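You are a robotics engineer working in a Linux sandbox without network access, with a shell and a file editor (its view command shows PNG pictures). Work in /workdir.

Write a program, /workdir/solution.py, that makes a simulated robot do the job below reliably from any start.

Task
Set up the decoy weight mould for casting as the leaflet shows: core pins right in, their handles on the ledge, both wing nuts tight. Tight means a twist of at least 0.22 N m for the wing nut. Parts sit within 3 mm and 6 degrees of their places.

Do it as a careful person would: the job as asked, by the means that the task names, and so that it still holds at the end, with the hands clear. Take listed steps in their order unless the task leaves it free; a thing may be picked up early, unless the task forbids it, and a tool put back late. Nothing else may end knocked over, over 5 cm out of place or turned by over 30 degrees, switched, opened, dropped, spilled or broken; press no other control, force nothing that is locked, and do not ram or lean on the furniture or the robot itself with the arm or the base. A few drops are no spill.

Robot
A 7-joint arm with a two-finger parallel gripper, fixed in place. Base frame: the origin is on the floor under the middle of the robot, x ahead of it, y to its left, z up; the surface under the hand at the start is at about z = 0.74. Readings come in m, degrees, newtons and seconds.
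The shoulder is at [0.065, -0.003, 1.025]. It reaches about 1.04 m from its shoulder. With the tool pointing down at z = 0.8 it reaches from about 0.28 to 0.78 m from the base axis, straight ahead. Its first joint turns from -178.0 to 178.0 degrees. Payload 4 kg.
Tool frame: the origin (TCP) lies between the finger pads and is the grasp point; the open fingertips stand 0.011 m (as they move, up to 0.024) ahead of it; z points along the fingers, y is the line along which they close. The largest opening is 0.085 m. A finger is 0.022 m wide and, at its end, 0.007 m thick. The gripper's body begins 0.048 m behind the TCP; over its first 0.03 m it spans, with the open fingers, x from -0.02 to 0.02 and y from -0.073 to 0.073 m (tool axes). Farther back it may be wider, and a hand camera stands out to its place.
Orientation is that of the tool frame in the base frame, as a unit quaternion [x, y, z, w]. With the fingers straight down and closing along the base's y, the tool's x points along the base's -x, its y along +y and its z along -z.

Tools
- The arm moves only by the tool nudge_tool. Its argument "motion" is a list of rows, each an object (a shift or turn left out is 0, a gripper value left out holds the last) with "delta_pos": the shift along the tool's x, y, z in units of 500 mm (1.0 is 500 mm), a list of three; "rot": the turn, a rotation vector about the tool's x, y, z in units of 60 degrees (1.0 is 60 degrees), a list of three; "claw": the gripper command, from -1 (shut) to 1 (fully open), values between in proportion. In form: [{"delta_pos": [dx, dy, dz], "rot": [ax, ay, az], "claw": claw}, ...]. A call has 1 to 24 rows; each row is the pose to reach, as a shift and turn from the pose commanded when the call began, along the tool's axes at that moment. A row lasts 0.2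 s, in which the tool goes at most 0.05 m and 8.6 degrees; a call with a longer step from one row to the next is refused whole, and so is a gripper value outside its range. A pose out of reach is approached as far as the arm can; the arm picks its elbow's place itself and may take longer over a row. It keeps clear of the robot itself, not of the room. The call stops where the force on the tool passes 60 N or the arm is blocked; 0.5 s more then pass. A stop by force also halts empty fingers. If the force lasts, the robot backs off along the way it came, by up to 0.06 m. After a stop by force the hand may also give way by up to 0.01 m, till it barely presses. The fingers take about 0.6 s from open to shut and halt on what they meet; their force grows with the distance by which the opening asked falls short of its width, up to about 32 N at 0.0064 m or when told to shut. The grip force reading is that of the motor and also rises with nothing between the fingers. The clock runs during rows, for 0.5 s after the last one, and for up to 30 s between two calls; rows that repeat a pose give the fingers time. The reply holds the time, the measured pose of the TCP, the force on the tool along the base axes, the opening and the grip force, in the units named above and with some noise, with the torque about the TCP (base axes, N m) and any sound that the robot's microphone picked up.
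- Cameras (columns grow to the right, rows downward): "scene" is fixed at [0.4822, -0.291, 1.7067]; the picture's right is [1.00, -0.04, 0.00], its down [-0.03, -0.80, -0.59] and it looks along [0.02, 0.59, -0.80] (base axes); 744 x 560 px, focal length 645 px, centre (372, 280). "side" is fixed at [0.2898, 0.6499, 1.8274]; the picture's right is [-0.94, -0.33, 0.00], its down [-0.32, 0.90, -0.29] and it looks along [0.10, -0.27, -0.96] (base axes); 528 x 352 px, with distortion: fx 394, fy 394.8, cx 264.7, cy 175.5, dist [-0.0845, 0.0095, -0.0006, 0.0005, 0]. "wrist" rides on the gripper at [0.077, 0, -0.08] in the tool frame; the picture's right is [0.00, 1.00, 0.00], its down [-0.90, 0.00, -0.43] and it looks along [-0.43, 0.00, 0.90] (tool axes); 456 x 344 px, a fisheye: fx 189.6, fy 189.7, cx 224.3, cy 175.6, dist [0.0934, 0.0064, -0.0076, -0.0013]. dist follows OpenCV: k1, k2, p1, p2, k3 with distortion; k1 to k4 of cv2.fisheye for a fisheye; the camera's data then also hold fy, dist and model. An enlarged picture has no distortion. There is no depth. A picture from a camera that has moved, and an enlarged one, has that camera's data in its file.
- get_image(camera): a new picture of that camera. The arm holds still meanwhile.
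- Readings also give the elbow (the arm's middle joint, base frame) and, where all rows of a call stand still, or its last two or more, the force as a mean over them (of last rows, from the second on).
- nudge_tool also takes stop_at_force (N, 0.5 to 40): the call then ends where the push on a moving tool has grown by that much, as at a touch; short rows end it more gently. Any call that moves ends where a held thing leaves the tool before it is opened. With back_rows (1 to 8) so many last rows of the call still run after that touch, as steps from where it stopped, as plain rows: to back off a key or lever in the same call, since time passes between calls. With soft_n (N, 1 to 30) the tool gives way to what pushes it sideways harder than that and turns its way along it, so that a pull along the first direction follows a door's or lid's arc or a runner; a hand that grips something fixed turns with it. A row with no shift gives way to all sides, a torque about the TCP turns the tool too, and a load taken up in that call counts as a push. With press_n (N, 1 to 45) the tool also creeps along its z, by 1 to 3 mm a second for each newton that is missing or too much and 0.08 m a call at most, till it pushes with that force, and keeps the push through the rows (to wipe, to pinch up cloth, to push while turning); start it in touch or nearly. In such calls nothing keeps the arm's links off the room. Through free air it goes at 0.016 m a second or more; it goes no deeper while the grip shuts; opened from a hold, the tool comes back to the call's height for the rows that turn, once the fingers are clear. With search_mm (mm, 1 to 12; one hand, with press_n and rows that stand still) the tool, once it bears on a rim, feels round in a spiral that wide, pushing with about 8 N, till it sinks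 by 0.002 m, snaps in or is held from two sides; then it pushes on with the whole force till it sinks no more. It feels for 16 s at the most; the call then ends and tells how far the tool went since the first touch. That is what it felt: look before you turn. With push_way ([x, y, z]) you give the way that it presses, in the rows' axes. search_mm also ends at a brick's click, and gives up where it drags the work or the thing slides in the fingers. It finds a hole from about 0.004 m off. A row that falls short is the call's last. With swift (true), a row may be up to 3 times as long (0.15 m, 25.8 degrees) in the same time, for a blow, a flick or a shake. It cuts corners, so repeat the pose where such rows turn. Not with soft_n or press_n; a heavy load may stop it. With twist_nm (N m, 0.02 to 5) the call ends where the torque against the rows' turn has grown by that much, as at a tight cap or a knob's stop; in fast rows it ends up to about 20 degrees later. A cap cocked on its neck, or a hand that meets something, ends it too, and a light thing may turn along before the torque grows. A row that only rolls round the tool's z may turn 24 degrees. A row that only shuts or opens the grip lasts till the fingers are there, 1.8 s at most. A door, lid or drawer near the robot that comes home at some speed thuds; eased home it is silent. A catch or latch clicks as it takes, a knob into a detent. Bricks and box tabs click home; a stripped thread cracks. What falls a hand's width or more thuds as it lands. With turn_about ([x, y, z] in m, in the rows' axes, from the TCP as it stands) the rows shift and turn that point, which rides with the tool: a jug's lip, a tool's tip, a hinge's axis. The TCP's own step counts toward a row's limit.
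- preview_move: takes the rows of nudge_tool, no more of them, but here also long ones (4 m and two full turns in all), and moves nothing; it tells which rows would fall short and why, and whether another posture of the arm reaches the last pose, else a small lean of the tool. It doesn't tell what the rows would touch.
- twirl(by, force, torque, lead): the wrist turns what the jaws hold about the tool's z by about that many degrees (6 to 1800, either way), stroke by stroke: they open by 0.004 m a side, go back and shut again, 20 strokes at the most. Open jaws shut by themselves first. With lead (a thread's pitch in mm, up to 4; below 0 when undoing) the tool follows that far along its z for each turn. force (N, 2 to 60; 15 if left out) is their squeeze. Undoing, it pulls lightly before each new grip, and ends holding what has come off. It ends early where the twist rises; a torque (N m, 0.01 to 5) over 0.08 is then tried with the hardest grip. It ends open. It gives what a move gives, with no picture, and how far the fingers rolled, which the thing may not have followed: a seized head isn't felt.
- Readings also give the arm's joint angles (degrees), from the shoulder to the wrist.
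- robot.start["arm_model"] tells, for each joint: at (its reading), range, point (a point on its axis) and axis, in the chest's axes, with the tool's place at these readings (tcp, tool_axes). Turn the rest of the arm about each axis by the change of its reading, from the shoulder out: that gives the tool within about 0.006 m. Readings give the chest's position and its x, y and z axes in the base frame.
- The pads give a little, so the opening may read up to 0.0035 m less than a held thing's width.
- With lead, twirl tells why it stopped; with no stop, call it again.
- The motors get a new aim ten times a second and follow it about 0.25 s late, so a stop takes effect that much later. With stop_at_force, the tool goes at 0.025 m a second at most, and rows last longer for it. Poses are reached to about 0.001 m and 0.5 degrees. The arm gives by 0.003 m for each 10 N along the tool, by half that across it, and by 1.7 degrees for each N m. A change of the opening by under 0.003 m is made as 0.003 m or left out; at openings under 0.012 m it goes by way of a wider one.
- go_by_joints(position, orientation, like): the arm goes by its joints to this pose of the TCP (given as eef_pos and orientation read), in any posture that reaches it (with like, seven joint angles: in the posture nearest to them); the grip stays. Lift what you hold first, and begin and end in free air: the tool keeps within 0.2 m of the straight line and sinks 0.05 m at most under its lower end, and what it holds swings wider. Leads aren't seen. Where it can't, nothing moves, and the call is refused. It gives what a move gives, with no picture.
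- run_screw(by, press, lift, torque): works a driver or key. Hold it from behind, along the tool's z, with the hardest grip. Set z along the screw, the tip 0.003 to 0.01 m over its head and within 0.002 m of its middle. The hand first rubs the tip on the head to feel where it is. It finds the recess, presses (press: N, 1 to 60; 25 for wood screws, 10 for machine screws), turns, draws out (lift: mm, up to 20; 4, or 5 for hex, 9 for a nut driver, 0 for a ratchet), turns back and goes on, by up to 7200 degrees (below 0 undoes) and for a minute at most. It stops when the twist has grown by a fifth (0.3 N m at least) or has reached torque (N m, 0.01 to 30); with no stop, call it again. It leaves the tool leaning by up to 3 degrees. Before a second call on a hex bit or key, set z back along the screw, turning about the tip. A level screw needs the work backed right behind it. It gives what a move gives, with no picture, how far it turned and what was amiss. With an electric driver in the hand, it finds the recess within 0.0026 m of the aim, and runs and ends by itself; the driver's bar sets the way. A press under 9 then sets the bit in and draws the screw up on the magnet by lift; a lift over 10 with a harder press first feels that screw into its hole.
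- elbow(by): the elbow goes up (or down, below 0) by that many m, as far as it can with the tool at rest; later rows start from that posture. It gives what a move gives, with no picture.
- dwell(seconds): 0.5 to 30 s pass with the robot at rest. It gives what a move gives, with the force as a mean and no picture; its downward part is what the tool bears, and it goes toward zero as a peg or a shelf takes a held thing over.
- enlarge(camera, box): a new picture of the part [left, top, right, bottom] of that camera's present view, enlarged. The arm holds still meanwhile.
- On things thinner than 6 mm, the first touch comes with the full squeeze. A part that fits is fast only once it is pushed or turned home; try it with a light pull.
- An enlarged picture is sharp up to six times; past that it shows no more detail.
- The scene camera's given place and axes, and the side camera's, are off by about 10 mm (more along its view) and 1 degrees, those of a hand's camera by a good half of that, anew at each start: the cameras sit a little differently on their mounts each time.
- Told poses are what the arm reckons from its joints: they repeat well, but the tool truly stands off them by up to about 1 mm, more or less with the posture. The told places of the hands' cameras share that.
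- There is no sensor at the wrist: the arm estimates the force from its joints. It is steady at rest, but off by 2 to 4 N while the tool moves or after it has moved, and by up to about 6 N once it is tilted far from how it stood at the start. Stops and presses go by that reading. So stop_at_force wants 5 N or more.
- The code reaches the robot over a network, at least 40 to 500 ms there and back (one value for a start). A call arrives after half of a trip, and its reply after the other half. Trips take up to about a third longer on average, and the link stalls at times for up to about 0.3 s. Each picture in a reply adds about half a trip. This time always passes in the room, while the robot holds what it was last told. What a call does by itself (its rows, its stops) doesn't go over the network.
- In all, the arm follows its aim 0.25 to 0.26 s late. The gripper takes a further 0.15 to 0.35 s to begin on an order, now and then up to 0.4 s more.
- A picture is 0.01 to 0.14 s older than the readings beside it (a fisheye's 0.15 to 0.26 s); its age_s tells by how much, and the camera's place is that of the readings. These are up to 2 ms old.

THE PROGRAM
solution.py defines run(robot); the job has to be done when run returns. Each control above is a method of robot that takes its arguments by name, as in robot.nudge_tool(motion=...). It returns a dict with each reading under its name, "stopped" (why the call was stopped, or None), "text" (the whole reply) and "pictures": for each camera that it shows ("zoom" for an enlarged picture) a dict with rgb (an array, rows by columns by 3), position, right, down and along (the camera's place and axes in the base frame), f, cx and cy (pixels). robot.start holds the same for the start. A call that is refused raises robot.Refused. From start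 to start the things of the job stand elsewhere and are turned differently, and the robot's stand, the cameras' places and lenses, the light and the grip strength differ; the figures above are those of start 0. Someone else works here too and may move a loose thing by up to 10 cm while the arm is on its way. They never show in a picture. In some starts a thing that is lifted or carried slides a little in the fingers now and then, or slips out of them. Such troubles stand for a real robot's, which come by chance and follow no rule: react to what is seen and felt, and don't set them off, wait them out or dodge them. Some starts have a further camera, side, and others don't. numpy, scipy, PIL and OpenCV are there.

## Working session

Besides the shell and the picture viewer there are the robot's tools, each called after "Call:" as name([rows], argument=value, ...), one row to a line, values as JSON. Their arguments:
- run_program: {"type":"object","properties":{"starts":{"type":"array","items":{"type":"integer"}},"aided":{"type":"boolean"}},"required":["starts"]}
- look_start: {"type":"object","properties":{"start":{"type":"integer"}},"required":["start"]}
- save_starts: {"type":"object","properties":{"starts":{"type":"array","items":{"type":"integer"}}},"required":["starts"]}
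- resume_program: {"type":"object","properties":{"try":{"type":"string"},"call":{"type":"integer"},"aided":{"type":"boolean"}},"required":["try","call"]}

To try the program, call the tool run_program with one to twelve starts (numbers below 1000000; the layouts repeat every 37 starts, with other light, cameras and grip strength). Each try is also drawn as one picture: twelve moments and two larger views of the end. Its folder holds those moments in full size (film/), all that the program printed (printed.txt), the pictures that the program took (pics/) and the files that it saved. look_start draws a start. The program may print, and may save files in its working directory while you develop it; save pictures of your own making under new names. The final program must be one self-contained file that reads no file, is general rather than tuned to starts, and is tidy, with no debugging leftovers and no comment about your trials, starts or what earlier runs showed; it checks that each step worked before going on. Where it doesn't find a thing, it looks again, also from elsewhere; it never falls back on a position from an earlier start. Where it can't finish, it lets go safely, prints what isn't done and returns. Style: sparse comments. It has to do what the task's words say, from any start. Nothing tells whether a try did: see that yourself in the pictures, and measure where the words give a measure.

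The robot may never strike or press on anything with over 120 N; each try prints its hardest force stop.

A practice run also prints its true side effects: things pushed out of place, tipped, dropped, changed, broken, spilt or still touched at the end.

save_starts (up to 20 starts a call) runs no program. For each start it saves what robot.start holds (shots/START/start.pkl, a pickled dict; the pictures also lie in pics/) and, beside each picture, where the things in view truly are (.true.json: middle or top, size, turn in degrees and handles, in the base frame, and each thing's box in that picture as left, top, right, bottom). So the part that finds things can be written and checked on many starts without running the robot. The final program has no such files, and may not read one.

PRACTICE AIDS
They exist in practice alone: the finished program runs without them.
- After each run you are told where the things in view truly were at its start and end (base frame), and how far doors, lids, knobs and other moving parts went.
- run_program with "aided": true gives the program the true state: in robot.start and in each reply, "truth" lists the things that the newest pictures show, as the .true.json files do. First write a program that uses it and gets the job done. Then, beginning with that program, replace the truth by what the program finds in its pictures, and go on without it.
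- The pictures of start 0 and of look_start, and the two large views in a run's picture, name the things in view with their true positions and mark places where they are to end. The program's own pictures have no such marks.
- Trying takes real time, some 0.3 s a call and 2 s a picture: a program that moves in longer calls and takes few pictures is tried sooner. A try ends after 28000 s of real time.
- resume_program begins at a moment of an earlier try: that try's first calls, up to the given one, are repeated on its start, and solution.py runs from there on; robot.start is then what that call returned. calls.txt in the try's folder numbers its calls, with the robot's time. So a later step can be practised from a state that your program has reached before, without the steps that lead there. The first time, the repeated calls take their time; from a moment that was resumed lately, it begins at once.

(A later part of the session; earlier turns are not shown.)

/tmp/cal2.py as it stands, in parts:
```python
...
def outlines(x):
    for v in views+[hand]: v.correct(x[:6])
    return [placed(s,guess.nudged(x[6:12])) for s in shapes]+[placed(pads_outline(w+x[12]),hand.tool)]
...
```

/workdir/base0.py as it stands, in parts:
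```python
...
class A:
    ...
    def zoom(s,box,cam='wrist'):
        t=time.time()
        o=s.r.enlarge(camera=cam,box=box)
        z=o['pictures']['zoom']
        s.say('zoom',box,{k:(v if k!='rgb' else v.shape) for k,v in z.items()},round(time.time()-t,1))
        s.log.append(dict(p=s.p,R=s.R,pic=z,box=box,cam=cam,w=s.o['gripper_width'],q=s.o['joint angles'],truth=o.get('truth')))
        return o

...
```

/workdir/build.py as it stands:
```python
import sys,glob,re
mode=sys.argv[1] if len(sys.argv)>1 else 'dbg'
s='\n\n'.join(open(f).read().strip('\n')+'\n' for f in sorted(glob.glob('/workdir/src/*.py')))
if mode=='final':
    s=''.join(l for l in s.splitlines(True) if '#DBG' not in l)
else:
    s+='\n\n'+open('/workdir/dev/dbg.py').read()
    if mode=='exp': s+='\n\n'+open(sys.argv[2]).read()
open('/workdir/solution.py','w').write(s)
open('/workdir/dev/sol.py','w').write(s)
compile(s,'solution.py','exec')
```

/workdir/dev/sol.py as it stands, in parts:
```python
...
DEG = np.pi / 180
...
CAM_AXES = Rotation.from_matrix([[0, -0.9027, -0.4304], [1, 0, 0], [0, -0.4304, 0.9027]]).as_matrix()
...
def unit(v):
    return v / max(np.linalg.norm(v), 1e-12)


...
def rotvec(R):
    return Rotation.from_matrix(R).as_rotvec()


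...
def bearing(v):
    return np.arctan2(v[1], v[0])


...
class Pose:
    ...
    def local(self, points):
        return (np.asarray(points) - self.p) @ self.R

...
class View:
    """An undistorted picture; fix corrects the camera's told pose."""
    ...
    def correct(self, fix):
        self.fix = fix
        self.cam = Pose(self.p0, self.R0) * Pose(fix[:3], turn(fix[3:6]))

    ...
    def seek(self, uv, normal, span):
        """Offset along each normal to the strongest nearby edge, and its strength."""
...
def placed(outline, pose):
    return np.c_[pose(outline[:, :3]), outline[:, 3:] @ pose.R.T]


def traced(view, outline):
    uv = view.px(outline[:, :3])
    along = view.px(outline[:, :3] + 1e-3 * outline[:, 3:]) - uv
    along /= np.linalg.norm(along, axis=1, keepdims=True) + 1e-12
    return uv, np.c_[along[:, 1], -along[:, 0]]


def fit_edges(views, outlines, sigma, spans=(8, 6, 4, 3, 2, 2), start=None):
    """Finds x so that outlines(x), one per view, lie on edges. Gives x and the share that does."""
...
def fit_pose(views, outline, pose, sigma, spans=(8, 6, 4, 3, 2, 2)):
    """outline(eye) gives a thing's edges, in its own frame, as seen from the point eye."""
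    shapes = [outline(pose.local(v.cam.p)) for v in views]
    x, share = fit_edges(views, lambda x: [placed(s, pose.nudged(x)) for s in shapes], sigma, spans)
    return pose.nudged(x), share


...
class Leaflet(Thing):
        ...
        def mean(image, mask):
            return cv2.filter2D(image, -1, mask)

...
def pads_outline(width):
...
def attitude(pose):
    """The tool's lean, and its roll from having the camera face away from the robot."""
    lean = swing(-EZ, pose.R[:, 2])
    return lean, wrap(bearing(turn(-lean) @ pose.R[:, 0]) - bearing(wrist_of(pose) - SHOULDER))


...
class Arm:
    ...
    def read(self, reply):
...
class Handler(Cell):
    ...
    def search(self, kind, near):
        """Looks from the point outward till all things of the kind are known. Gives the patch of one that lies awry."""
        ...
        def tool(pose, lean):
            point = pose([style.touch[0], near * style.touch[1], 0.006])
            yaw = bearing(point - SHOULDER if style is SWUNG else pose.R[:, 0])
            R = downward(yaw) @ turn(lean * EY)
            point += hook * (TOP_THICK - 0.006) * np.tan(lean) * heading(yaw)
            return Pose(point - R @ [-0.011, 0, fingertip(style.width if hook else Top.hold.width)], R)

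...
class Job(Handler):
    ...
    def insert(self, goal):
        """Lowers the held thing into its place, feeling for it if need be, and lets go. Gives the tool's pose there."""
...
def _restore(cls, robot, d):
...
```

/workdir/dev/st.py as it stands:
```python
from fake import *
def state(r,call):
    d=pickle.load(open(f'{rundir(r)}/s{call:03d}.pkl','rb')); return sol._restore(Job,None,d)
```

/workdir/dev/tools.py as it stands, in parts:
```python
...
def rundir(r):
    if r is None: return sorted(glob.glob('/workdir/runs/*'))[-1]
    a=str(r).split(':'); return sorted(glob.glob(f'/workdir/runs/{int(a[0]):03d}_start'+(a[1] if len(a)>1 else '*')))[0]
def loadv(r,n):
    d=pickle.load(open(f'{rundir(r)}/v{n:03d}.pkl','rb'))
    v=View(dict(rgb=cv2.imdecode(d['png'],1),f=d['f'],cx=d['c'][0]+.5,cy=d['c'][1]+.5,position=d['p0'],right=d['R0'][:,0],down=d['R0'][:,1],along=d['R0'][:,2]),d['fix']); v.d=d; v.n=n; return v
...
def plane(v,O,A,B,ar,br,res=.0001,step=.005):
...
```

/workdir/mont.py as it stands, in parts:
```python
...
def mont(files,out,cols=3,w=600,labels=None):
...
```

View /workdir/m1.png

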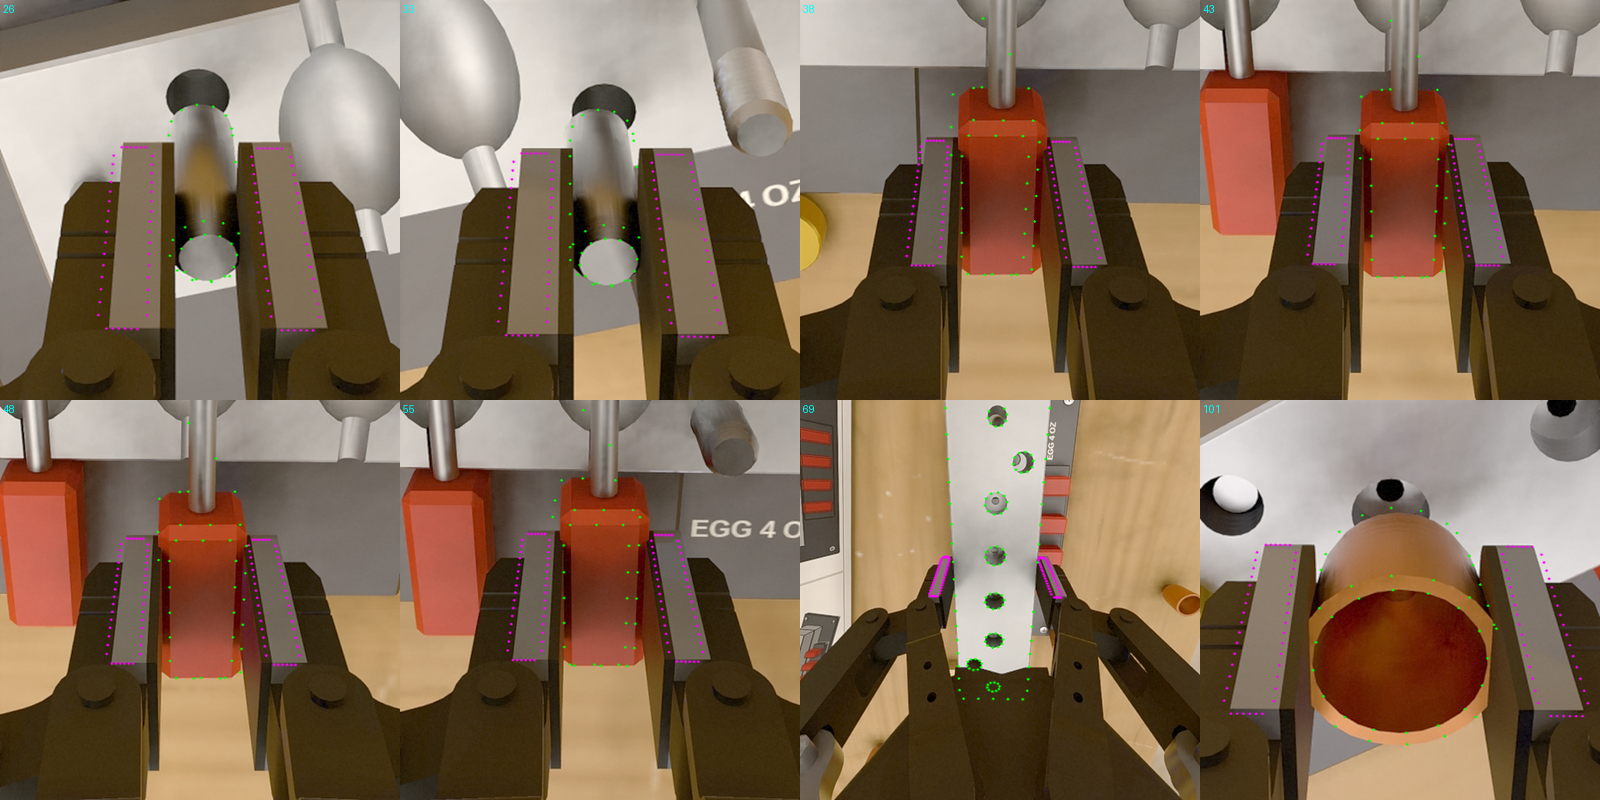

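```bash
cd /workdir; cat > /tmp/cal3.py <<'E'
import sys,os; sys.path.insert(0,'/workdir/dev')
os.environ['OMP_NUM_THREADS']='1'; os.environ['OPENBLAS_NUM_THREADS']='1'
from st import *
import json
def one(r):
    d=rundir(r)
    n=next(n for n in range(1,9) if abs(loadv(r,n).d.get('half',0)-.03)<1e-6)
    views=[loadv(r,k) for k in range(max(1,n-4),n)]; hand=loadv(r,n); w=hand.d['width']; old=loadv(r,n+1).fix
    j=sol._restore(Job,None,pickle.load(open(sorted(glob.glob(d+'/s[0-9]*.pkl'))[0],'rb')))
    base=j.base; guess=base.pose
    lens=json.load(open(d+'/pics/000_wrist.json'))
    print(r,{k:lens[k] for k in lens if k in('f','fy','cx','cy','dist')},np.round(old*1e3,1))
    # single-view distance errors
    for v in views:
        v.correct(old)
        p,s=fit_pose([v],base.outline,guess,[.003,.003,.01,.01,.01,.02],(6,4,3,2,2))
        print('   view dist %.3f'%np.linalg.norm(v.cam.p-guess.p),'share %.2f'%s,'along sight %.1f'%((p.p-guess.p)@unit(guess.p-v.cam.p)*1e3),'d',np.round((p.p-guess.p)*1e3,1),np.round(rotvec(p.R@guess.R.T)*1e3,1))
for r in sys.argv[1:]: one(r)
E
python3 /tmp/cal3.py 59:434 59:435 59:429 59:436 59:439; cat runs/059_start434/pics/014_zoom.json | head -50 | tr -d '\n ' | cut -c1-700
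```

```text
59:434 {'f': 189.6, 'cx': 224.3, 'cy': 175.6, 'fy': 189.7, 'dist': [0.0934, 0.0064, -0.0076, -0.0013]} [ -4.3  -1.3 -18.    0.3  -3.4  -8. ]
   view dist 0.264 share 0.86 along sight -0.1 d [-0.  -0.   0.1] [ 0.9 -1.5  0.1]
   view dist 0.207 share 0.88 along sight -0.0 d [0.  0.1 0. ] [ 3.5 -4.8  0.4]
   view dist 0.205 share 0.89 along sight 0.2 d [-0.1 -0.  -0.2] [-1.5 -1.1 -0.5]
   view dist 0.186 share 0.88 along sight -0.0 d [ 0.2 -0.3  0.1] [ 2.6 -1.4  0.1]
59:435 {'f': 189.6, 'cx': 224.3, 'cy': 175.6, 'fy': 189.7, 'dist': [0.0934, 0.0064, -0.0076, -0.0013]} [-3.7  7.1 -7.1 -5.1  0.6 -7.4]
   view dist 0.262 share 0.89 along sight -0.1 d [0.  0.1 0.1] [-0.6  0.4 -0.6]
   view dist 0.200 share 0.88 along sight -0.1 d [ 0.  -0.   0.1] [ 1.3 -0.   0.4]
   view dist 0.199 share 0.89 along sight 0.2 d [-0.1  0.  -0.2] [-1.5 -1.4 -0.3]
   view dist 0.179 share 0.87 along sight 0.0 d [-0. -0. -0.] [-1.  -0.   0.3]
59:429 {'f': 189.6, 'cx': 224.3, 'cy': 175.6, 'fy': 189.7, 'dist': [0.0934, 0.0064, -0.0076, -0.0013]} [ 1.9 -1.1 -9.3 10.3 -9.6 -5.8]
   view dist 0.265 share 0.88 along sight -0.2 d [0.  0.  0.2] [-0.3 -1.8 -0.1]
   view dist 0.199 share 0.90 along sight -0.1 d [-0.1 -0.   0.1] [-2.9 -0.1  0.6]
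   view dist 0.200 share 0.94 along sight -0.2 d [ 0.1 -0.   0.2] [ 1.   1.4 -0.5]
   view dist 0.181 share 0.88 along sight 0.1 d [-0.1  0.1 -0.1] [-0.3 -1.   0.4]
59:436 {'f': 189.6, 'cx': 224.3, 'cy': 175.6, 'fy': 189.7, 'dist': [0.0934, 0.0064, -0.0076, -0.0013]} [ -1.7  -0.1  -0.5  -2.5 -10.8  -4.2]
   view dist 0.246 share 0.93 along sight 0.3 d [ 0.  -0.3 -0.3] [-0.6  0.1  0.2]
   view dist 0.191 share 0.89 along sight -0.2 d [0.2 0.1 0.2] [ 0.3 -1.9  0.8]
   view dist 0.190 share 0.89 along sight -0.0 d [-0.   0.1 -0. ] [-1.5  0.6 -0.1]
   view dist 0.171 share 0.87 along sight -0.0 d [-0.2 -0.   0.1] [0.1 0.1 0.9]
59:439 {'f': 189.6, 'cx': 224.3, 'cy': 175.6, 'fy': 189.7, 'dist': [0.0934, 0.0064, -0.0076, -0.0013]} [  1.3  -5.  -14.2 -11.2   3.6   8.7]
   view dist 0.265 share 0.84 along sight -0.2 d [ 0.  -0.1  0.2] [ 0.3 -1.1 -0.1]
   view dist 0.201 share 0.86 along sight -0.0 d [ 0. -0.  0.] [ 0.9 -1.1  0.4]
   view dist 0.201 share 0.86 along sight 0.0 d [ 0.   0.1 -0. ] [ 0.2  0.2 -0.2]
   view dist 0.181 share 0.83 along sight 0.4 d [-0.2 -0.2 -0.3] [ 0.8 -0.4  0.1]cat: runs/059_start434/pics/014_zoom.json: No such file or directory
```

```bash
cd /workdir; cat > /tmp/a.py <<'E'
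import sys,re,json; sys.path.insert(0,'/workdir/dev')
from st import *
r='59:434'
print(open(rundir(r)+'/calls.txt').read().split('\n')[12:15])
d=pickle.load(open(rundir(r)+'/s208.pkl','rb')); print(type(d), d.keys() if isinstance(d,dict) else '')
j=state(r,208)
vs=[loadv(r,n) for n in (5,43,69)]; old=vs[1].fix.copy(); print(np.round(old*1e3,1))
ws=[v.d['width']-q for v,q in zip(vs,(0,.0012,.001))]
def out(x):
    for v in vs: v.correct(old+x[:6])
    return [placed(pads_outline(w),v.tool) for v,w in zip(vs,ws)]
res=[]
for s in (0,.002,.004,.006):
  for dy in (0,-.0008):
    res.append(fit_edges(vs,out,[.005]*3+[.01]*3,(8,6,4,3,2,2),[dy,s*.23,s*.97,0,0,0]))
for x,s in sorted(res,key=lambda a:-a[1])[:4]: print(round(s,2),np.round(x*1e3,1),'tool',np.round(CAM_AXES@x[:3]*1e3,1))
for n in range(1,6):
    v=loadv(r,n); print(n,'lean',np.round(attitude(v.tool)[0]/DEG,1),'roll',round(attitude(v.tool)[1]/DEG), 'f',v.f,v.c, 'axis vs tool',np.round(v.tool.R.T@v.R0[:,2],3))
for f in sorted(glob.glob(rundir(r)+'/pics/*zoom.json'))[1:7]:
    q=json.load(open(f)); print(f[-14:],{k:q[k] for k in q if k not in('right','down','position')})
E
python3 /tmp/a.py; grep -n "def _restore" -A14 build.py dev/*.py src/*.py | head -40
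```

```text
['13 30.6 s nudge_tool', '14 30.8 s enlarge', '15 33.7 s nudge_tool']
<class 'dict'> dict_keys(['cell', 'shape', 'n', 'calls', 'arm'])
[ -4.3  -1.3 -18.    0.3  -3.4  -8. ]
0.89 [-0.3  2.6  4.6  9.6 -0.7  9.6] tool [-4.3 -0.3  3.1]
0.88 [-0.3  2.6  4.6  9.8 -0.6  9.9] tool [-4.3 -0.3  3.1]
0.87 [-0.3  2.6  4.6  9.8 -0.4  9.9] tool [-4.3 -0.3  3. ]
0.87 [-0.4  2.5  4.7  9.1  0.1  9.1] tool [-4.3 -0.4  3.1]
1 lean [-0.1  0.2  0. ] roll 0 f 300.2 [226.8 333.6] axis vs tool [-0.43   0.     0.903]
2 lean [ 0.  0. -0.] roll -84 f 318.9 [222.8 341.5] axis vs tool [-0.43  -0.     0.903]
3 lean [-0.2 -0.2  0. ] roll 84 f 328.5 [213.7 323.4] axis vs tool [-0.43   0.     0.903]
4 lean [ 0.  -0.1  0. ] roll 0 f 290.6 [207.8 320. ] axis vs tool [-0.43  -0.     0.903]
5 lean [-0.2 -0.1  0. ] roll 0 f 889.9 [190.1  23.7] axis vs tool [-0.43   0.     0.903]
/006_zoom.json {'along': [-0.375, -0.2191, -0.9008], 'f': 300.2, 'cx': 227.3, 'cy': 334.1, 'age_s': 0.226}
/008_zoom.json {'along': [-0.2905, 0.3184, -0.9024], 'f': 318.9, 'cx': 223.3, 'cy': 342.0, 'age_s': 0.246}
/013_zoom.json {'along': [0.1715, -0.399, -0.9008], 'f': 328.5, 'cx': 214.2, 'cy': 323.9, 'age_s': 0.251}
/015_zoom.json {'along': [-0.3609, -0.233, -0.9031], 'f': 290.6, 'cx': 208.3, 'cy': 320.5, 'age_s': 0.227}
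/019_zoom.json {'along': [-0.3686, -0.2226, -0.9025], 'f': 889.9, 'cx': 190.6, 'cy': 24.2, 'age_s': 0.24}
/021_zoom.json {'along': [-0.1816, -0.1507, -0.9717], 'f': 190.8, 'cx': 220.1, 'cy': 295.6, 'age_s': 0.225}
dev/dbg.py:58:def _restore(cls, robot, d):
dev/dbg.py-59-    c = object.__new__(cls); memo = {}
dev/dbg.py-60-    c.lost = c.before = None; c.most_strain = STRAIN; c.setbacks = 0
dev/dbg.py-61-    c.__dict__.update(_unpack(d['cell'], memo)); c.dice = np.random.default_rng(0)
dev/dbg.py-62-    if 'hold' in c.__dict__: c.inside = c.__dict__.pop('hold')
dev/dbg.py-63-    a = c.arm = object.__new__(Arm); a.__dict__.update(_unpack(d['arm'], memo)); a.robot = robot
dev/dbg.py-64-    a.lens['rgb'] = np.zeros(d['shape'], np.uint8); a.last = {}
dev/dbg.py-65-    _STATE['n'] = d['n']; _STATE['calls'] = d['calls']
dev/dbg.py-66-    return c
dev/dbg.py-67-def _tick():
dev/dbg.py-68-    _STATE['calls'] += 1; _STATE['own'] = _STATE.get('own', 0) + 1
dev/dbg.py-69-    if _STATE['own'] > _STATE.get('budget', 800): raise SystemError('debug budget used up')
--
dev/sol.py:2129:def _restore(cls, robot, d):
dev/sol.py-2130-    c = object.__new__(cls); memo = {}
dev/sol.py-2131-    c.lost = c.before = None; c.most_strain = STRAIN; c.setbacks = 0
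dev/sol.py-2132-    c.__dict__.update(_unpack(d['cell'], memo)); c.dice = np.random.default_rng(0)
dev/sol.py-2133-    if 'hold' in c.__dict__: c.inside = c.__dict__.pop('hold')
dev/sol.py-2134-    a = c.arm = object.__new__(Arm); a.__dict__.update(_unpack(d['arm'], memo)); a.robot = robot
dev/sol.py-2135-    a.lens['rgb'] = np.zeros(d['shape'], np.uint8); a.last = {}
dev/sol.py-2136-    _STATE['n'] = d['n']; _STATE['calls'] = d['calls']
dev/sol.py-2137-    return c
dev/sol.py-2138-def _tick():
dev/sol.py-2139-    _STATE['calls'] += 1; _STATE['own'] = _STATE.get('own', 0) + 1
dev/sol.py-2140-    if _STATE['own'] > _STATE.get('budget', 800): raise SystemError('debug budget used up')
--
dev/sol_old.py:1911:def _restore(cls, robot, d):
dev/sol_old.py-1912-    c = object.__new__(cls); memo = {}
dev/sol_old.py-1913-    c.lost = c.before = None; c.most_strain = STRAIN; c.setbacks = 0
dev/sol_old.py-1914-    c.__dict__.update(_unpack(d['cell'], memo)); c.dice = np.random.default_rng(0)
dev/sol_old.py-1915-    if 'hold' in c.__dict__: c.inside = c.__dict__.pop('hold')
dev/sol_old.py-1916-    a = c.arm = object.__new__(Arm); a.__dict__.update(_unpack(d['arm'], memo)); a.robot = robot
dev/sol_old.py-1917-    a.lens['rgb'] = np.zeros(d['shape'], np.uint8); a.last = {}
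dev/sol_old.py-1918-    _STATE['n'] = d['n']; _STATE['calls'] = d['calls']
dev/sol_old.py-1919-    return c
dev/sol_old.py-1920-def _tick():
dev/sol_old.py-1921-    _STATE['calls'] += 1; _STATE['own'] = _STATE.get('own', 0) + 1
dev/sol_old.py-1922-    if _STATE['own'] > _STATE.get('budget', 800): raise SystemError('debug budget used up')
```

```bash
cd /workdir; cat > /tmp/a.py <<'E'
exec(open('/tmp/cal2.py').read().split('res=[]')[0])
f=lambda y:'tool %s rot %s base %s dw %.2f'%(np.round(CAM_AXES@(y[:3]-old[:3])*1e3,1),np.round((y[3:6]-old[3:])*1e3,1),np.round(y[6:12]*1e3,1),y[12]*1e3)
for name,sg in (('prior',np.r_[sigma,.001]),('wide',np.r_[[.03]*3,[.03]*3,.05,.05,.01,.001,.001,.1,.0002]),('wide tilt',np.r_[[.03]*3,[.03]*3,.05,.05,.01,.02,.02,.1,.0002])):
  for d in ([-.3,2.6,4.6,9.6,-.7,9.6],[-.3,1.5,4.9,0,-.7,9.6]):
    for bz in (-.003,-.004):
        st=np.r_[old+np.array(d)*1e-3,0,0,bz,0,0,-.01,0]
        y,s=fit_edges(views+[hand],outlines,sg,(8,6,4,3,2,2),st)
        off,stg=hand.seek(*traced(hand,outlines(y)[-1]),3)
        print(name,'%.2f %.2f'%(np.mean((np.abs(off)<1.5)&(stg>3)),s),f(y))
E
python3 /tmp/a.py 59:434; grep -h "scan" runs/059_start434/say.txt | head -8 | cut -c1-250; sed -n '/def _err/,/^def _[a-z]*(/p' dev/dbg.py | head -20
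```

```text
prior 0.75 0.82 tool [ 0.3 -0.2 -0.4] rot [-1.  -1.9 11.1] base [  0.1   0.    0.5  -0.2  -0.7 -10.7] dw 1.66
prior 0.74 0.85 tool [ 0.3 -0.2 -0.5] rot [-1.3 -1.9 11.1] base [  0.1   0.    0.5  -0.3  -0.6 -10.9] dw 1.67
prior 0.70 0.84 tool [ 0.3 -0.3 -0.4] rot [-1.3 -1.5 10.7] base [  0.1   0.    0.5  -0.3  -0.7 -10.2] dw 1.67
prior 0.73 0.85 tool [ 0.3 -0.3 -0.4] rot [-1.1 -1.5 10.6] base [  0.1   0.    0.5  -0.3  -0.6 -10.4] dw 1.66
wide 0.56 0.84 tool [ 0.  -0.1 -0. ] rot [-0.   0.4  0.1] base [ 0.   0.   0.  -0.1 -0.8  0.2] dw -0.15
wide 0.56 0.82 tool [ 0.  -0.2  0. ] rot [ 0.   0.7 -0.2] base [ 0.   0.  -0.  -0.1 -0.8  0.7] dw -0.14
wide 0.57 0.83 tool [ 0.  -0.2 -0. ] rot [-0.1  0.7 -0.2] base [ 0.   0.   0.  -0.1 -0.7  0.6] dw -0.14
wide 0.56 0.83 tool [ 0.  -0.2  0. ] rot [ 0.   0.9 -0.5] base [ 0.   0.  -0.  -0.1 -0.8  0.9] dw -0.15
wide tilt 0.57 0.84 tool [-0.  -0.2  0. ] rot [ 0.2  1.  -0.5] base [-0.   0.   0.   0.9 -3.1  1.1] dw -0.15
wide tilt 0.59 0.84 tool [-0.  -0.2  0. ] rot [ 0.1  0.9 -0.4] base [-0.   0.   0.   1.  -3.1  1. ] dw -0.16
wide tilt 0.57 0.83 tool [-0.  -0.2  0. ] rot [ 0.2  1.  -0.5] base [-0.   0.  -0.   1.  -3.2  1.2] dw -0.16
wide tilt 0.55 0.83 tool [-0.  -0.2  0. ] rot [ 0.2  1.1 -0.6] base [-0.   0.   0.   1.  -3.2  1.3] dw -0.15
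[c18 t37 r55] scan 7 [('pouring cup', 0, [0.86, 0.6], [0.7, -0.7, -1.0]), ('pouring cup', 0, [0.8, 0.35], [11.2, 1.0, -2.5]), ('brass collar', 0, [0.83, 0.77], [1.4, -1.8, -1.0])]
[c20 t44 r84] scan 8 [('pin block', 0, [1.0, 0.91], [-0.0, 0.6, -0.5]), ('core pin', 0, [1.0, 0.67], [1.2, -0.8, -1.0]), ('pouring cup', 0, [0.97, 0.74], [2.2, 1.2, -1.0]), ('pouring cup', 0, [0.88, 0.69], [-1.4, 1.4, -1.0]), ('pouring cup', 2, [0.99
[c22 t52 r114] scan 9 [('core pin', 0, [1.0, 0.75], [0.8, 1.7, -1.0]), ('core pin', 0, [1.0, 0.71], [0.7, 0.1, -1.0]), ('core pin', 0, [1.0, 0.65], [-0.3, 1.0, -1.0]), ('pouring cup', 0, [0.93, 0.77], [0.4, 2.6, -1.0]), ('pouring cup', 0, [0.86, 0.59
[c24 t59 r141] scan 10 [('pouring cup', 0, [0.92, 0.57], [0.5, -1.0, -1.0]), ('brass collar', 0, [1.0, 0.76], [-0.6, -0.2, -1.0])]
[c26 t66 r162] scan 11 [('brass collar', 0, [1.0, 0.79], [0.1, 1.0, -1.0]), ('wing nut', 0, [1.0, 0.71], [1.3, 0.0, -1.0]), ('wing nut', 0, [0.9, 0.7], [2.1, 1.2, -1.0])]
[c28 t72 r177] scan 12 [('mould top', 0, [1.0, 0.77], [2.2, 2.1, -1.0]), ('brass collar', 0, [1.0, 0.8], [2.5, -1.0, -1.0])]
[c30 t76 r191] scan 13 [('mould top', 0, [0.98, 0.79], [0.6, 0.1, -1.0])]
[c32 t81 r209] scan 14 [('wing nut', 0, [1.0, 0.79], [0.9, -1.5, -1.0])]
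def _err(cell, t):
    T = [u for u in (cell.arm.robot.start.get('truth') or []) if u['name'] == t.name]
    m = t.pose([0, .0275, .008]) if isinstance(t, Core) else t.middle()
    if not T: return np.round(m, 3).tolist()
    return np.round(min((m - u['centre'] for u in T), key=np.linalg.norm) * 1e3, 1).tolist()
def _truth(cell, t):
```

```bash
cd /workdir; cat > /tmp/a.py <<'E'
import sys,re; sys.path.insert(0,'/workdir/dev')
from st import *
ims=[];lab=[]
for r,ns in (('59:434',(43,69)),('59:436',None)):
  t=open(rundir(r)+'/say.txt').read()
  if ns is None: ns=[int(re.search(r'in hand (\d+) '+k,t)[1]) for k in('core','mould')]
  for n in ns:
    v=loadv(r,n); w=v.d['width']
    # rectify on the plane of the tool at z = fingertip-0.011 (tool axes), and on the pad side plane
    T=v.tool
    im=plane(v,T([0.011,0,0]),T.R[:,1],T.R[:,2],(-.04,.04),(-.025,.03),res=.0001,step=.005)
    ims.append(im); lab.append(f'{r} {n}')
mont.mont(ims,'/workdir/m1.png',2,800,labels=lab)
E
python3 /tmp/a.py
```

```text
(no output)
```

View /workdir/m1.png

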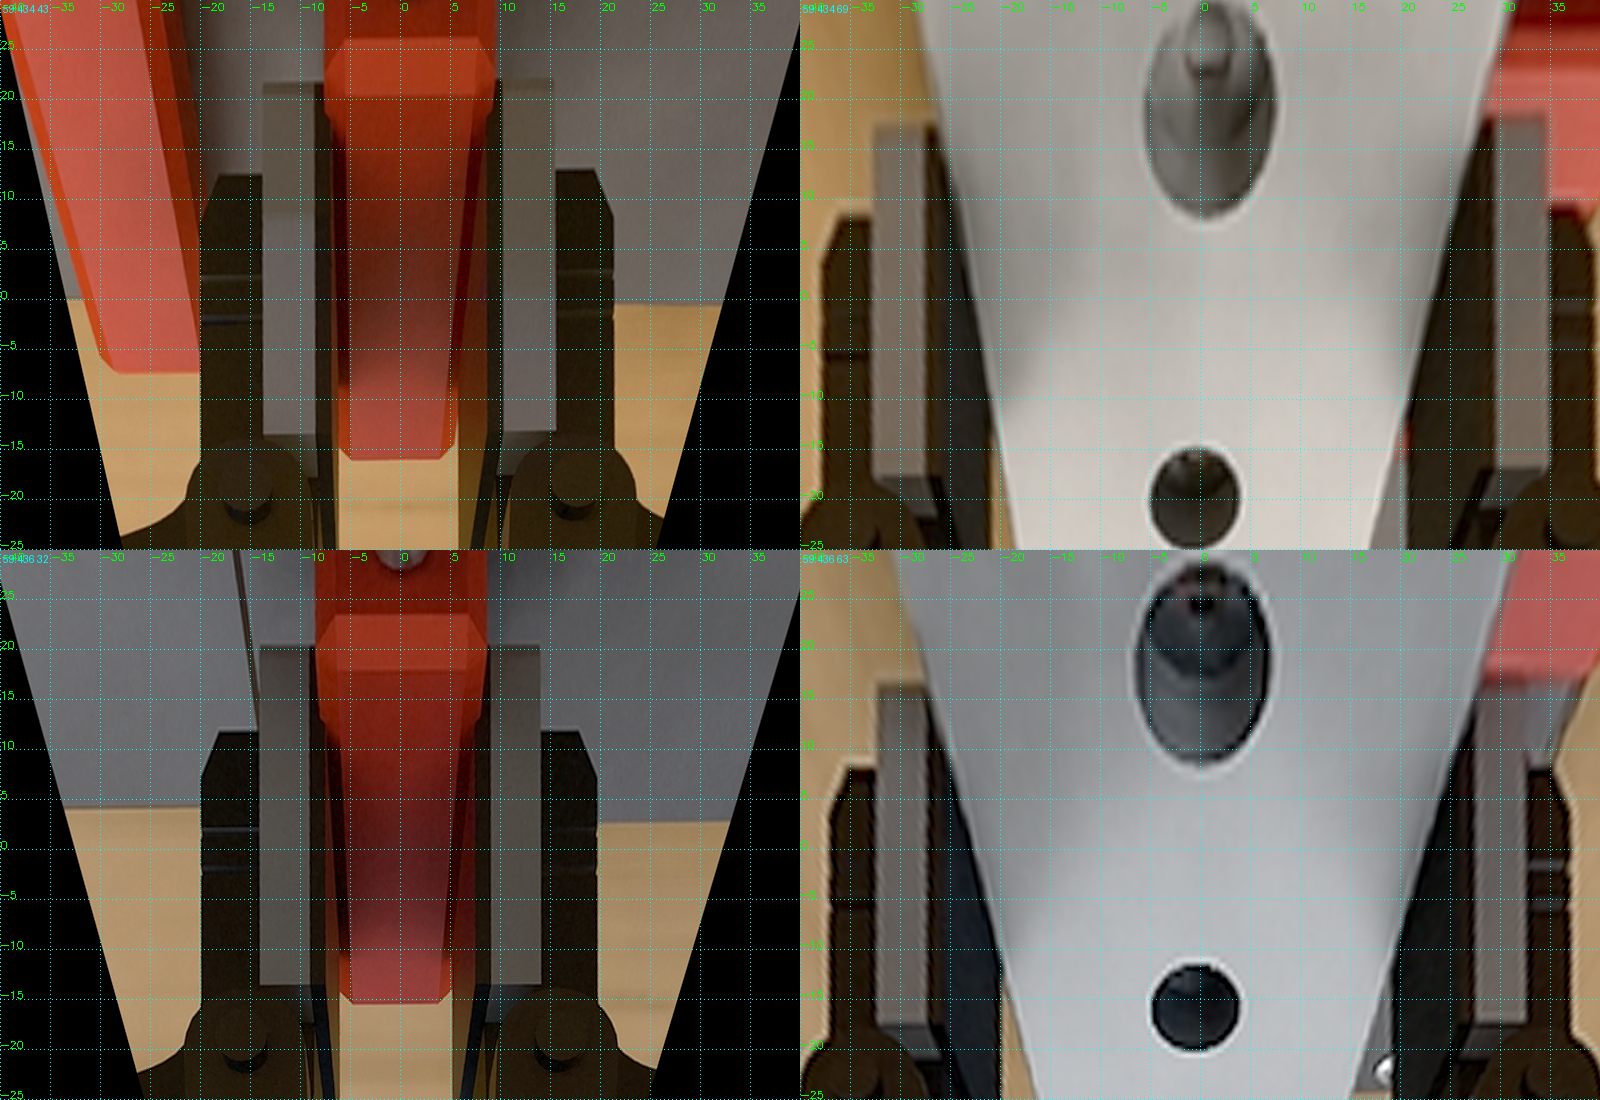

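```bash
cd /workdir; cat > /tmp/a.py <<'E'
import sys,re; sys.path.insert(0,'/workdir/dev')
from st import *
for d in sorted(glob.glob('/workdir/runs/059*')):
    r='59:'+d.split('start')[1]; s=sorted(glob.glob(d+'/s[0-9]*.pkl'))[3]
    j=sol._restore(Job,None,pickle.load(open(s,'rb'))); O=np.array(j.arm.offsets)*1e3
    print(r,len(O),'mean',O.mean(0).round(2),'sd',O.std(0).round(2),'fix',np.round(j.arm.fix*1e3,1), 'bench',round(j.bench,4))
E
python3 /tmp/a.py
```

```text
59:429 9 mean [-0.78  0.3   0.58] sd [0.19 0.18 0.28] fix [ 1.9 -1.1 -9.3 10.3 -9.6 -5.8] bench 0.7372
59:430 9 mean [ 0.55 -0.74  0.74] sd [0.17 0.23 0.26] fix [-0.2  4.6  4.8 -0.1 -1.3 -7.5] bench 0.7396
59:431 9 mean [0.35 0.95 0.85] sd [0.24 0.1  0.17] fix [ 0.7  2.  -0.9 -0.   2.   7.3] bench 0.7397
59:432 9 mean [0.24 0.97 0.65] sd [0.29 0.21 0.26] fix [-0.7  5.8 -2.2  3.2 -0.7  4. ] bench 0.7395
59:433 9 mean [0.45 0.5  0.86] sd [0.13 0.16 0.46] fix [ 0.9  0.6 -7.1 -2.2 -5.6 -1.3] bench 0.7393
59:434 9 mean [2.22 1.41 5.91] sd [0.37 0.41 0.11] fix [ -4.3  -1.3 -18.    0.3  -3.4  -8. ] bench 0.739
59:435 9 mean [ 0.23 -0.25  1.17] sd [0.25 0.21 0.2 ] fix [-3.7  7.1 -7.1 -5.1  0.6 -7.4] bench 0.7381
59:436 9 mean [0.12 0.89 0.54] sd [0.15 0.19 0.18] fix [ -1.7  -0.1  -0.5  -2.5 -10.8  -4.2] bench 0.74
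59:439 9 mean [-0.03  0.92  0.67] sd [0.1  0.16 0.26] fix [  1.3  -5.  -14.2 -11.2   3.6   8.7] bench 0.7402
59:441 9 mean [ 0.78 -1.11  0.7 ] sd [0.15 0.16 0.18] fix [ 0.7  4.  11.9  1.6  3.7 -6.1] bench 0.7396
59:442 9 mean [1.05 0.54 1.01] sd [0.18 0.16 0.3 ] fix [-9.1  4.   2.6  8.6 -2.6 -0.3] bench 0.7399
59:443 9 mean [-0.49 -0.71  0.74] sd [0.18 0.1  0.28] fix [ 3.  -0.5 -2.9 -5.1 -5.4  6. ] bench 0.7397
```

```bash
cd /workdir; cat > /tmp/a.py <<'E'
import sys,re,os,json; sys.path.insert(0,'/workdir/dev')
from st import *
rows=[]
for f in sorted(glob.glob('/workdir/shots/*/start.pkl')):
    s=pickle.load(open(f,'rb')); v=View(s['pictures']['wrist']); R=Rotation.from_quat(s['orientation']).as_matrix()
    o=np.array(s['eef_pos'])-v.tool.p
    rows.append(np.r_[int(f.split('/')[-2]),o*1e3,v.tool.R.T@o*1e3,rotvec(v.tool.R.T@R)*1e3,bearing(R[:,0])/DEG])
A=np.array(rows); np.set_printoptions(suppress=True,linewidth=150,precision=2)
print(len(A)); print('mean',A.mean(0)); print('sd',A.std(0)); print('max',np.abs(A).max(0))
print(A[np.argsort(-np.linalg.norm(A[:,1:4],axis=1))[:6]])
big=[]
for d in sorted(glob.glob('/workdir/runs/*')):
    s=sorted(glob.glob(d+'/s[0-9]*.pkl'))
    if not s: continue
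    try: j=sol._restore(Job,None,pickle.load(open(s[0],'rb'))); b=j.arm.bias*1e3
    except Exception: continue
    big.append((np.linalg.norm(b),os.path.basename(d),b.round(1),np.round(j.arm.fix[:3]*1e3,1)))
print(len(big)); [print(b[1:]) for b in sorted(big,key=lambda b:-b[0])[:8]]
E
python3 /tmp/a.py; grep -n "offsets" dev/dbg.py
```

```text
66
mean [212.92  -0.05   0.1    0.7    0.05   0.1   -0.7    0.1   -0.33   0.06 120.01]
sd [144.82   0.74   0.77   0.15   0.74   0.77   0.16   1.07   1.15   1.14 134.11]
max [352.     1.45   1.5    1.05   1.45   1.5    1.05   2.29   3.43   2.72 180.  ]
[[  13.     -0.66   -1.22    1.04    0.66   -1.22   -1.04   -0.45   -1.2     1.28  180.  ]
 [ 333.     -0.78   -1.36    0.72    0.78   -1.36   -0.72   -0.33    1.03    2.44  180.  ]
 [ 340.     -1.45   -0.13    0.85    1.45   -0.13   -0.85    2.03    1.33   -0.42  180.  ]
 [ 343.      1.32    0.3     0.92   -1.32    0.3    -0.92   -0.4    -0.27    0.38  180.  ]
 [   0.     -0.6     1.22    0.9     0.6     1.22   -0.9    -1.8    -2.      1.71  179.77]
 [ 338.      0.25    1.5     0.56   -0.26    1.5    -0.55   -0.1     0.58   -1.31 -179.89]]
104
('059_start434', array([2.3, 0.8, 5.7]), array([ -4.3,  -1.3, -18. ]))
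('055_start243', array([-0.1,  1.4,  0.8]), array([-2.6, -3.8,  0.4]))
('040_start340', array([-1.4,  0. ,  0.9]), array([-2.5, -0.7, -7.7]))
('035_start298', array([-0.1,  1.3,  0.8]), array([0.8, 0.1, 6.5]))
('017_start0', array([-0.6,  1.2,  0.9]), array([-0.8, -1.4, -6.5]))
('038_start304', array([0.3, 1.2, 0.9]), array([ 0.6,  2.4, -5.1]))
('025_start84', array([0.6, 1.1, 0.9]), array([ 2.8,  4.8, 10.2]))
('017_start13', array([-0.3, -1.2,  0.9]), array([ 2.5, -5.2,  2.4]))
55:             arm=_pack(dict({k: v for k, v in a.__dict__.items() if k not in ('robot', 'reply', 'last', 'lens')}, lens=lens, offsets=a.offsets[-9:],
```

```bash
cd /workdir; cat runs/059_start434/pics/000_wrist.json | tr -d '\n ' ; echo; cat runs/059_start435/pics/000_wrist.json | tr -d '\n '; echo; sed -n 1,57p dev/dbg.py
```

```text
{"position":[0.0873,0.4305,1.1217],"right":[-0.0024,1.0,0.0024],"down":[0.9016,0.0011,0.4325],"along":[0.4326,0.0032,-0.9016],"f":189.6,"cx":224.3,"cy":175.6,"fy":189.7,"dist":[0.0934,0.0064,-0.0076,-0.0013],"model":"fisheye","age_s":0.254}
{"position":[0.2295,0.2936,1.1845],"right":[0.0002,1.0,-0.0003],"down":[0.902,-0.0,0.4319],"along":[0.4319,-0.0003,-0.902],"f":189.6,"cx":224.3,"cy":175.6,"fy":189.7,"dist":[0.0934,0.0064,-0.0076,-0.0013],"model":"fisheye","age_s":0.232}
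import pickle as _pk, time as _time
_T0 = _time.time()
_STATE = dict(n=0, calls=0, t=0, quiet=False)
def dbg(*a):
    if _STATE['quiet']: return
    f = lambda x: np.array2string(np.round(x, 4), separator=',', max_line_width=999).replace(' ', '') if isinstance(x, np.ndarray) else ('%.4g' % x if isinstance(x, float) else str(x))
    print('[c%d t%.0f r%.0f]' % (_STATE['calls'], _STATE['t'], _time.time() - _T0), *map(f, a), file=open('say.txt', 'a'))
def dbg_view(v, tag='', **k):
    _STATE['n'] += 1
    v.n = _STATE['n']
    ok, jpg = cv2.imencode('.png', v.rgb)
    _pk.dump(dict(png=jpg, f=v.f, c=v.c, p0=v.p0, R0=v.R0, fix=v.fix, tag=tag, calls=_STATE['calls'], **k), open('v%03d.pkl' % v.n, 'wb'))
def _err(cell, t):
    T = [u for u in (cell.arm.robot.start.get('truth') or []) if u['name'] == t.name]
    m = t.pose([0, .0275, .008]) if isinstance(t, Core) else t.middle()
    if not T: return np.round(m, 3).tolist()
    return np.round(min((m - u['centre'] for u in T), key=np.linalg.norm) * 1e3, 1).tolist()
def _truth(cell, t):
    """True pose of the nearest same-named thing, relative to the believed one."""
    T = [u for u in (cell.arm.last.get('truth') or []) if u['name'] == t.name]
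    m = t.pose([0, .0275, .008]) if isinstance(t, Core) else t.middle()
    if not T: return ''
    u = min(T, key=lambda u: np.linalg.norm(m - u['centre']))
    return 'truth', np.round((u['centre'] - m) * 1e3, 1).tolist(), u['yaw'], u['tilt']
def dbg_mark(v, edges):
    _pk.dump(edges, open('e%03d.pkl' % v.n, 'wb'))
def _pack(o):
    if isinstance(o, Pose): return ('Pose', o.p, o.R)
    if isinstance(o, Stray): return None
    if isinstance(o, Thing): return ('Thing', id(o), type(o).__name__, {k: _pack(v) for k, v in o.__dict__.items()})
    if isinstance(o, type): return ('Kind', o.__name__)
    if isinstance(o, tuple): return ('Tuple', tuple(_pack(x) for x in o))
    if isinstance(o, list): return [_pack(x) for x in o]
    if isinstance(o, dict): return {_pack(k): _pack(v) for k, v in o.items()}
    if isinstance(o, View): return ('View', cv2.imencode('.png', o.rgb)[1], o.f, o.c, o.p0, o.R0, o.fix)
    if isinstance(o, np.random.Generator): return None
    return o
def _unpack(o, memo):
    if isinstance(o, tuple) and len(o) and isinstance(o[0], str) and o[0] == 'View':
        return View(dict(rgb=cv2.imdecode(o[1], 1), f=o[2], cx=o[3][0] + .5, cy=o[3][1] + .5, position=o[4], right=o[5][:, 0], down=o[5][:, 1], along=o[5][:, 2]), o[6])
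    if isinstance(o, tuple) and len(o) and isinstance(o[0], str) and o[0] == 'Pose': return Pose(o[1], o[2])
    if isinstance(o, tuple) and len(o) and isinstance(o[0], str) and o[0] == 'Thing':
        if o[1] not in memo:
            t = memo[o[1]] = object.__new__(globals()[o[2]]); t.__dict__.update({k: _unpack(v, memo) for k, v in o[3].items()})
        return memo[o[1]]
    if isinstance(o, tuple) and len(o) and isinstance(o[0], str) and o[0] == 'Kind': return globals()[o[1]]
    if isinstance(o, tuple) and len(o) and isinstance(o[0], str) and o[0] == 'Tuple': return tuple(_unpack(x, memo) for x in o[1])
    if isinstance(o, list): return [_unpack(x, memo) for x in o]
    if isinstance(o, dict): return {_unpack(k, memo): _unpack(v, memo) for k, v in o.items()}
    return o
def dbg_state(c):
    a = c.arm
    lens = {k: v for k, v in a.lens.items() if k != 'rgb'}
    d = dict(cell=_pack({k: v for k, v in c.__dict__.items() if k != 'arm'}), shape=a.lens['rgb'].shape, n=_STATE['n'], calls=_STATE['calls'],
             arm=_pack(dict({k: v for k, v in a.__dict__.items() if k not in ('robot', 'reply', 'last', 'lens')}, lens=lens, offsets=a.offsets[-9:],
                            reply={k: v for k, v in a.reply.items() if k not in ('pictures', 'truth')})))
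    _pk.dump(d, open('s%03d.pkl' % _STATE['calls'], 'wb'))
```

Call:
save_starts(starts=[434,397,471,360,64,27,1001,5002,20003,70004,123456,654321,999001,314159,271828,88888,4242,777,31337,900900])

```text
shots/434: start.pkl, pics/000_scene.true.json, pics/000_wrist.true.json, pics/000_side.true.json
shots/397: start.pkl, pics/000_scene.true.json, pics/000_wrist.true.json, pics/000_side.true.json
shots/471: start.pkl, pics/000_scene.true.json, pics/000_wrist.true.json, pics/000_side.true.json
shots/360: start.pkl, pics/000_scene.true.json, pics/000_wrist.true.json, pics/000_side.true.json
shots/64: start.pkl, pics/000_scene.true.json, pics/000_wrist.true.json, pics/000_side.true.json
shots/27: start.pkl, pics/000_scene.true.json, pics/000_wrist.true.json, pics/000_side.true.json
shots/1001: start.pkl, pics/000_scene.true.json, pics/000_wrist.true.json, pics/000_side.true.json
shots/5002: start.pkl, pics/000_scene.true.json, pics/000_wrist.true.json, pics/000_side.true.json
shots/20003: start.pkl, pics/000_scene.true.json, pics/000_wrist.true.json, pics/000_side.true.json
shots/70004: start.pkl, pics/000_scene.true.json, pics/000_wrist.true.json, pics/000_side.true.json
shots/123456: start.pkl, pics/000_scene.true.json, pics/000_wrist.true.json, pics/000_side.true.json
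shots/654321: start.pkl, pics/000_scene.true.json, pics/000_wrist.true.json, pics/000_side.true.json
shots/999001: start.pkl, pics/000_scene.true.json, pics/000_wrist.true.json, pics/000_side.true.json
shots/314159: start.pkl, pics/000_scene.true.json, pics/000_wrist.true.json, pics/000_side.true.json
shots/271828: start.pkl, pics/000_scene.true.json, pics/000_wrist.true.json, pics/000_side.true.json
shots/88888: start.pkl, pics/000_scene.true.json, pics/000_wrist.true.json, pics/000_side.true.json
shots/4242: start.pkl, pics/000_scene.true.json, pics/000_wrist.true.json, pics/000_side.true.json
shots/777: start.pkl, pics/000_scene.true.json, pics/000_wrist.true.json, pics/000_side.true.json
shots/31337: start.pkl, pics/000_scene.true.json, pics/000_wrist.true.json, pics/000_side.true.json
shots/900900: start.pkl, pics/000_scene.true.json, pics/000_wrist.true.json, pics/000_side.true.json
```

```bash
cd /workdir; cat > /tmp/a.py <<'E'
import sys,re,os,json; sys.path.insert(0,'/workdir/dev')
from st import *
np.set_printoptions(suppress=True,linewidth=150,precision=2)
for n in [434, 397, 471, 360, 64, 27, 1001, 5002, 20003, 70004, 123456, 654321, 999001, 314159, 271828, 88888, 4242, 777, 31337, 900900]:
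    s=pickle.load(open(f'/workdir/shots/{n}/start.pkl','rb')); p=s['pictures']['wrist']; v=View(p); R=Rotation.from_quat(s['orientation']).as_matrix()
    o=np.array(s['eef_pos'])-v.tool.p
    print(n,n%37,'mount',Pose(s['eef_pos'],R).local(v.p0)*1e3,'rot',rotvec(v.tool.R.T@R)*1e3,p['f'],p['rgb'].shape,p.get('model'),s['gripper_width'], s['eef_pos'])
    if n==434: print([l for l in s['text'].split('\n') if 'wrist' in l][:3], s.keys(), s['arm_model'].get('tcp') if isinstance(s['arm_model'],dict) else '')
E
python3 /tmp/a.py | cut -c1-600
```

```text
434 27 mount [ 75.3   0.5 -74.2] rot [-1.59  2.41  2.39] 189.6 (344, 456, 3) fisheye 0.0851 [0.1626, 0.4303, 1.0475]
['wrist_force: [0.0, 0.0, 0.0]'] dict_keys(['stopped', 'text', 't', 'eef_pos', 'orientation', 'wrist_force', 'ft_torque', 'gripper_width', 'grip_force', 'joint angles', 'elbow', 'chest position', 'chest axes', 'pictures', 'arm_model']) [0.1628, 0.4302, 0.0227]
397 27 mount [ 77.     1.06 -79.4 ] rot [-2.14 -1.61  2.48] 189.6 (344, 456, 3) fisheye 0.0853 [0.4489, 0.0996, 1.1117]
471 27 mount [ 76.    -0.21 -79.2 ] rot [ 0.   -1.07  0.82] 189.6 (344, 456, 3) fisheye 0.0851 [0.3323, 0.2827, 1.0796]
360 27 mount [ 77.94   0.07 -79.36] rot [-1.22 -2.23 -0.21] 189.6 (344, 456, 3) fisheye 0.0853 [0.399, 0.1389, 1.0771]
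64 27 mount [ 78.    0.3 -79.5] rot [ 0.66 -2.28 -0.33] 189.6 (344, 456, 3) fisheye 0.0852 [0.2709, 0.3713, 1.0096]
27 27 mount [ 76.4    1.15 -79.1 ] rot [-0.13  0.8  -0.51] 189.6 (344, 456, 3) fisheye 0.0852 [0.2227, 0.4022, 1.0702]
1001 2 mount [ 76.   -0.4 -79.2] rot [ 1.31 -0.22 -0.96] 189.6 (344, 456, 3) fisheye 0.0853 [0.3159, -0.3343, 1.076]
5002 7 mount [ 77.3   -0.85 -79.4 ] rot [-0.03 -0.13 -0.91] 189.6 (344, 456, 3) fisheye 0.0853 [0.3361, 0.3141, 1.0941]
20003 23 mount [ 76.     0.11 -79.5 ] rot [-0.94 -1.21 -1.8 ] 189.6 (344, 456, 3) fisheye 0.0852 [0.071, 0.4189, 1.0917]
70004 0 mount [ 77.5  -0.  -79.2] rot [-1.32 -1.3   0.82] 189.6 (344, 456, 3) fisheye 0.0852 [0.1538, 0.4329, 1.0482]
123456 24 mount [ 77.1  -1.  -79.7] rot [-0.36  0.4  -0.44] 189.6 (344, 456, 3) fisheye 0.0851 [0.4705, 0.0522, 1.0874]
654321 13 mount [ 77.5  -0.1 -79.2] rot [-0.93 -1.07 -1.22] 189.6 (344, 456, 3) fisheye 0.0853 [0.3068, 0.3426, 1.0842]
999001 1 mount [ 76.3   -1.05 -79.4 ] rot [ 0.76 -0.94 -0.25] 189.6 (344, 456, 3) fisheye 0.0853 [0.2769, 0.3672, 1.0105]
314159 29 mount [ 76.6    1.25 -79.2 ] rot [ 0.02 -2.28 -2.1 ] 189.6 (344, 456, 3) fisheye 0.0853 [0.4179, 0.1915, 1.0725]
271828 26 mount [ 77.66   1.   -79.14] rot [-0.31  1.69  0.19] 189.6 (344, 456, 3) fisheye 0.0851 [0.4989, -0.0083, 1.0043]
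88888 14 mount [ 77.1   0.8 -79.3] rot [ 0.05 -0.98  0.28] 189.6 (344, 456, 3) fisheye 0.0853 [0.1002, 0.3629, 1.104]
4242 24 mount [ 77.24  -1.2  -79.25] rot [ 0.47  1.13 -2.37] 189.6 (344, 456, 3) fisheye 0.0851 [0.4565, -0.0561, 1.0526]
777 0 mount [ 76.1   0.7 -79.4] rot [-0.27 -1.12 -0.42] 189.6 (344, 456, 3) fisheye 0.0851 [0.1825, 0.4456, 1.0461]
31337 35 mount [ 76.     0.34 -79.3 ] rot [ 0.39 -0.09  1.79] 189.6 (344, 456, 3) fisheye 0.0852 [0.1428, 0.3476, 1.0908]
900900 24 mount [ 77.7   0.3 -79.4] rot [ 0.75  0.04 -0.08] 189.6 (344, 456, 3) fisheye 0.0852 [0.4413, 0.1126, 1.034]
```

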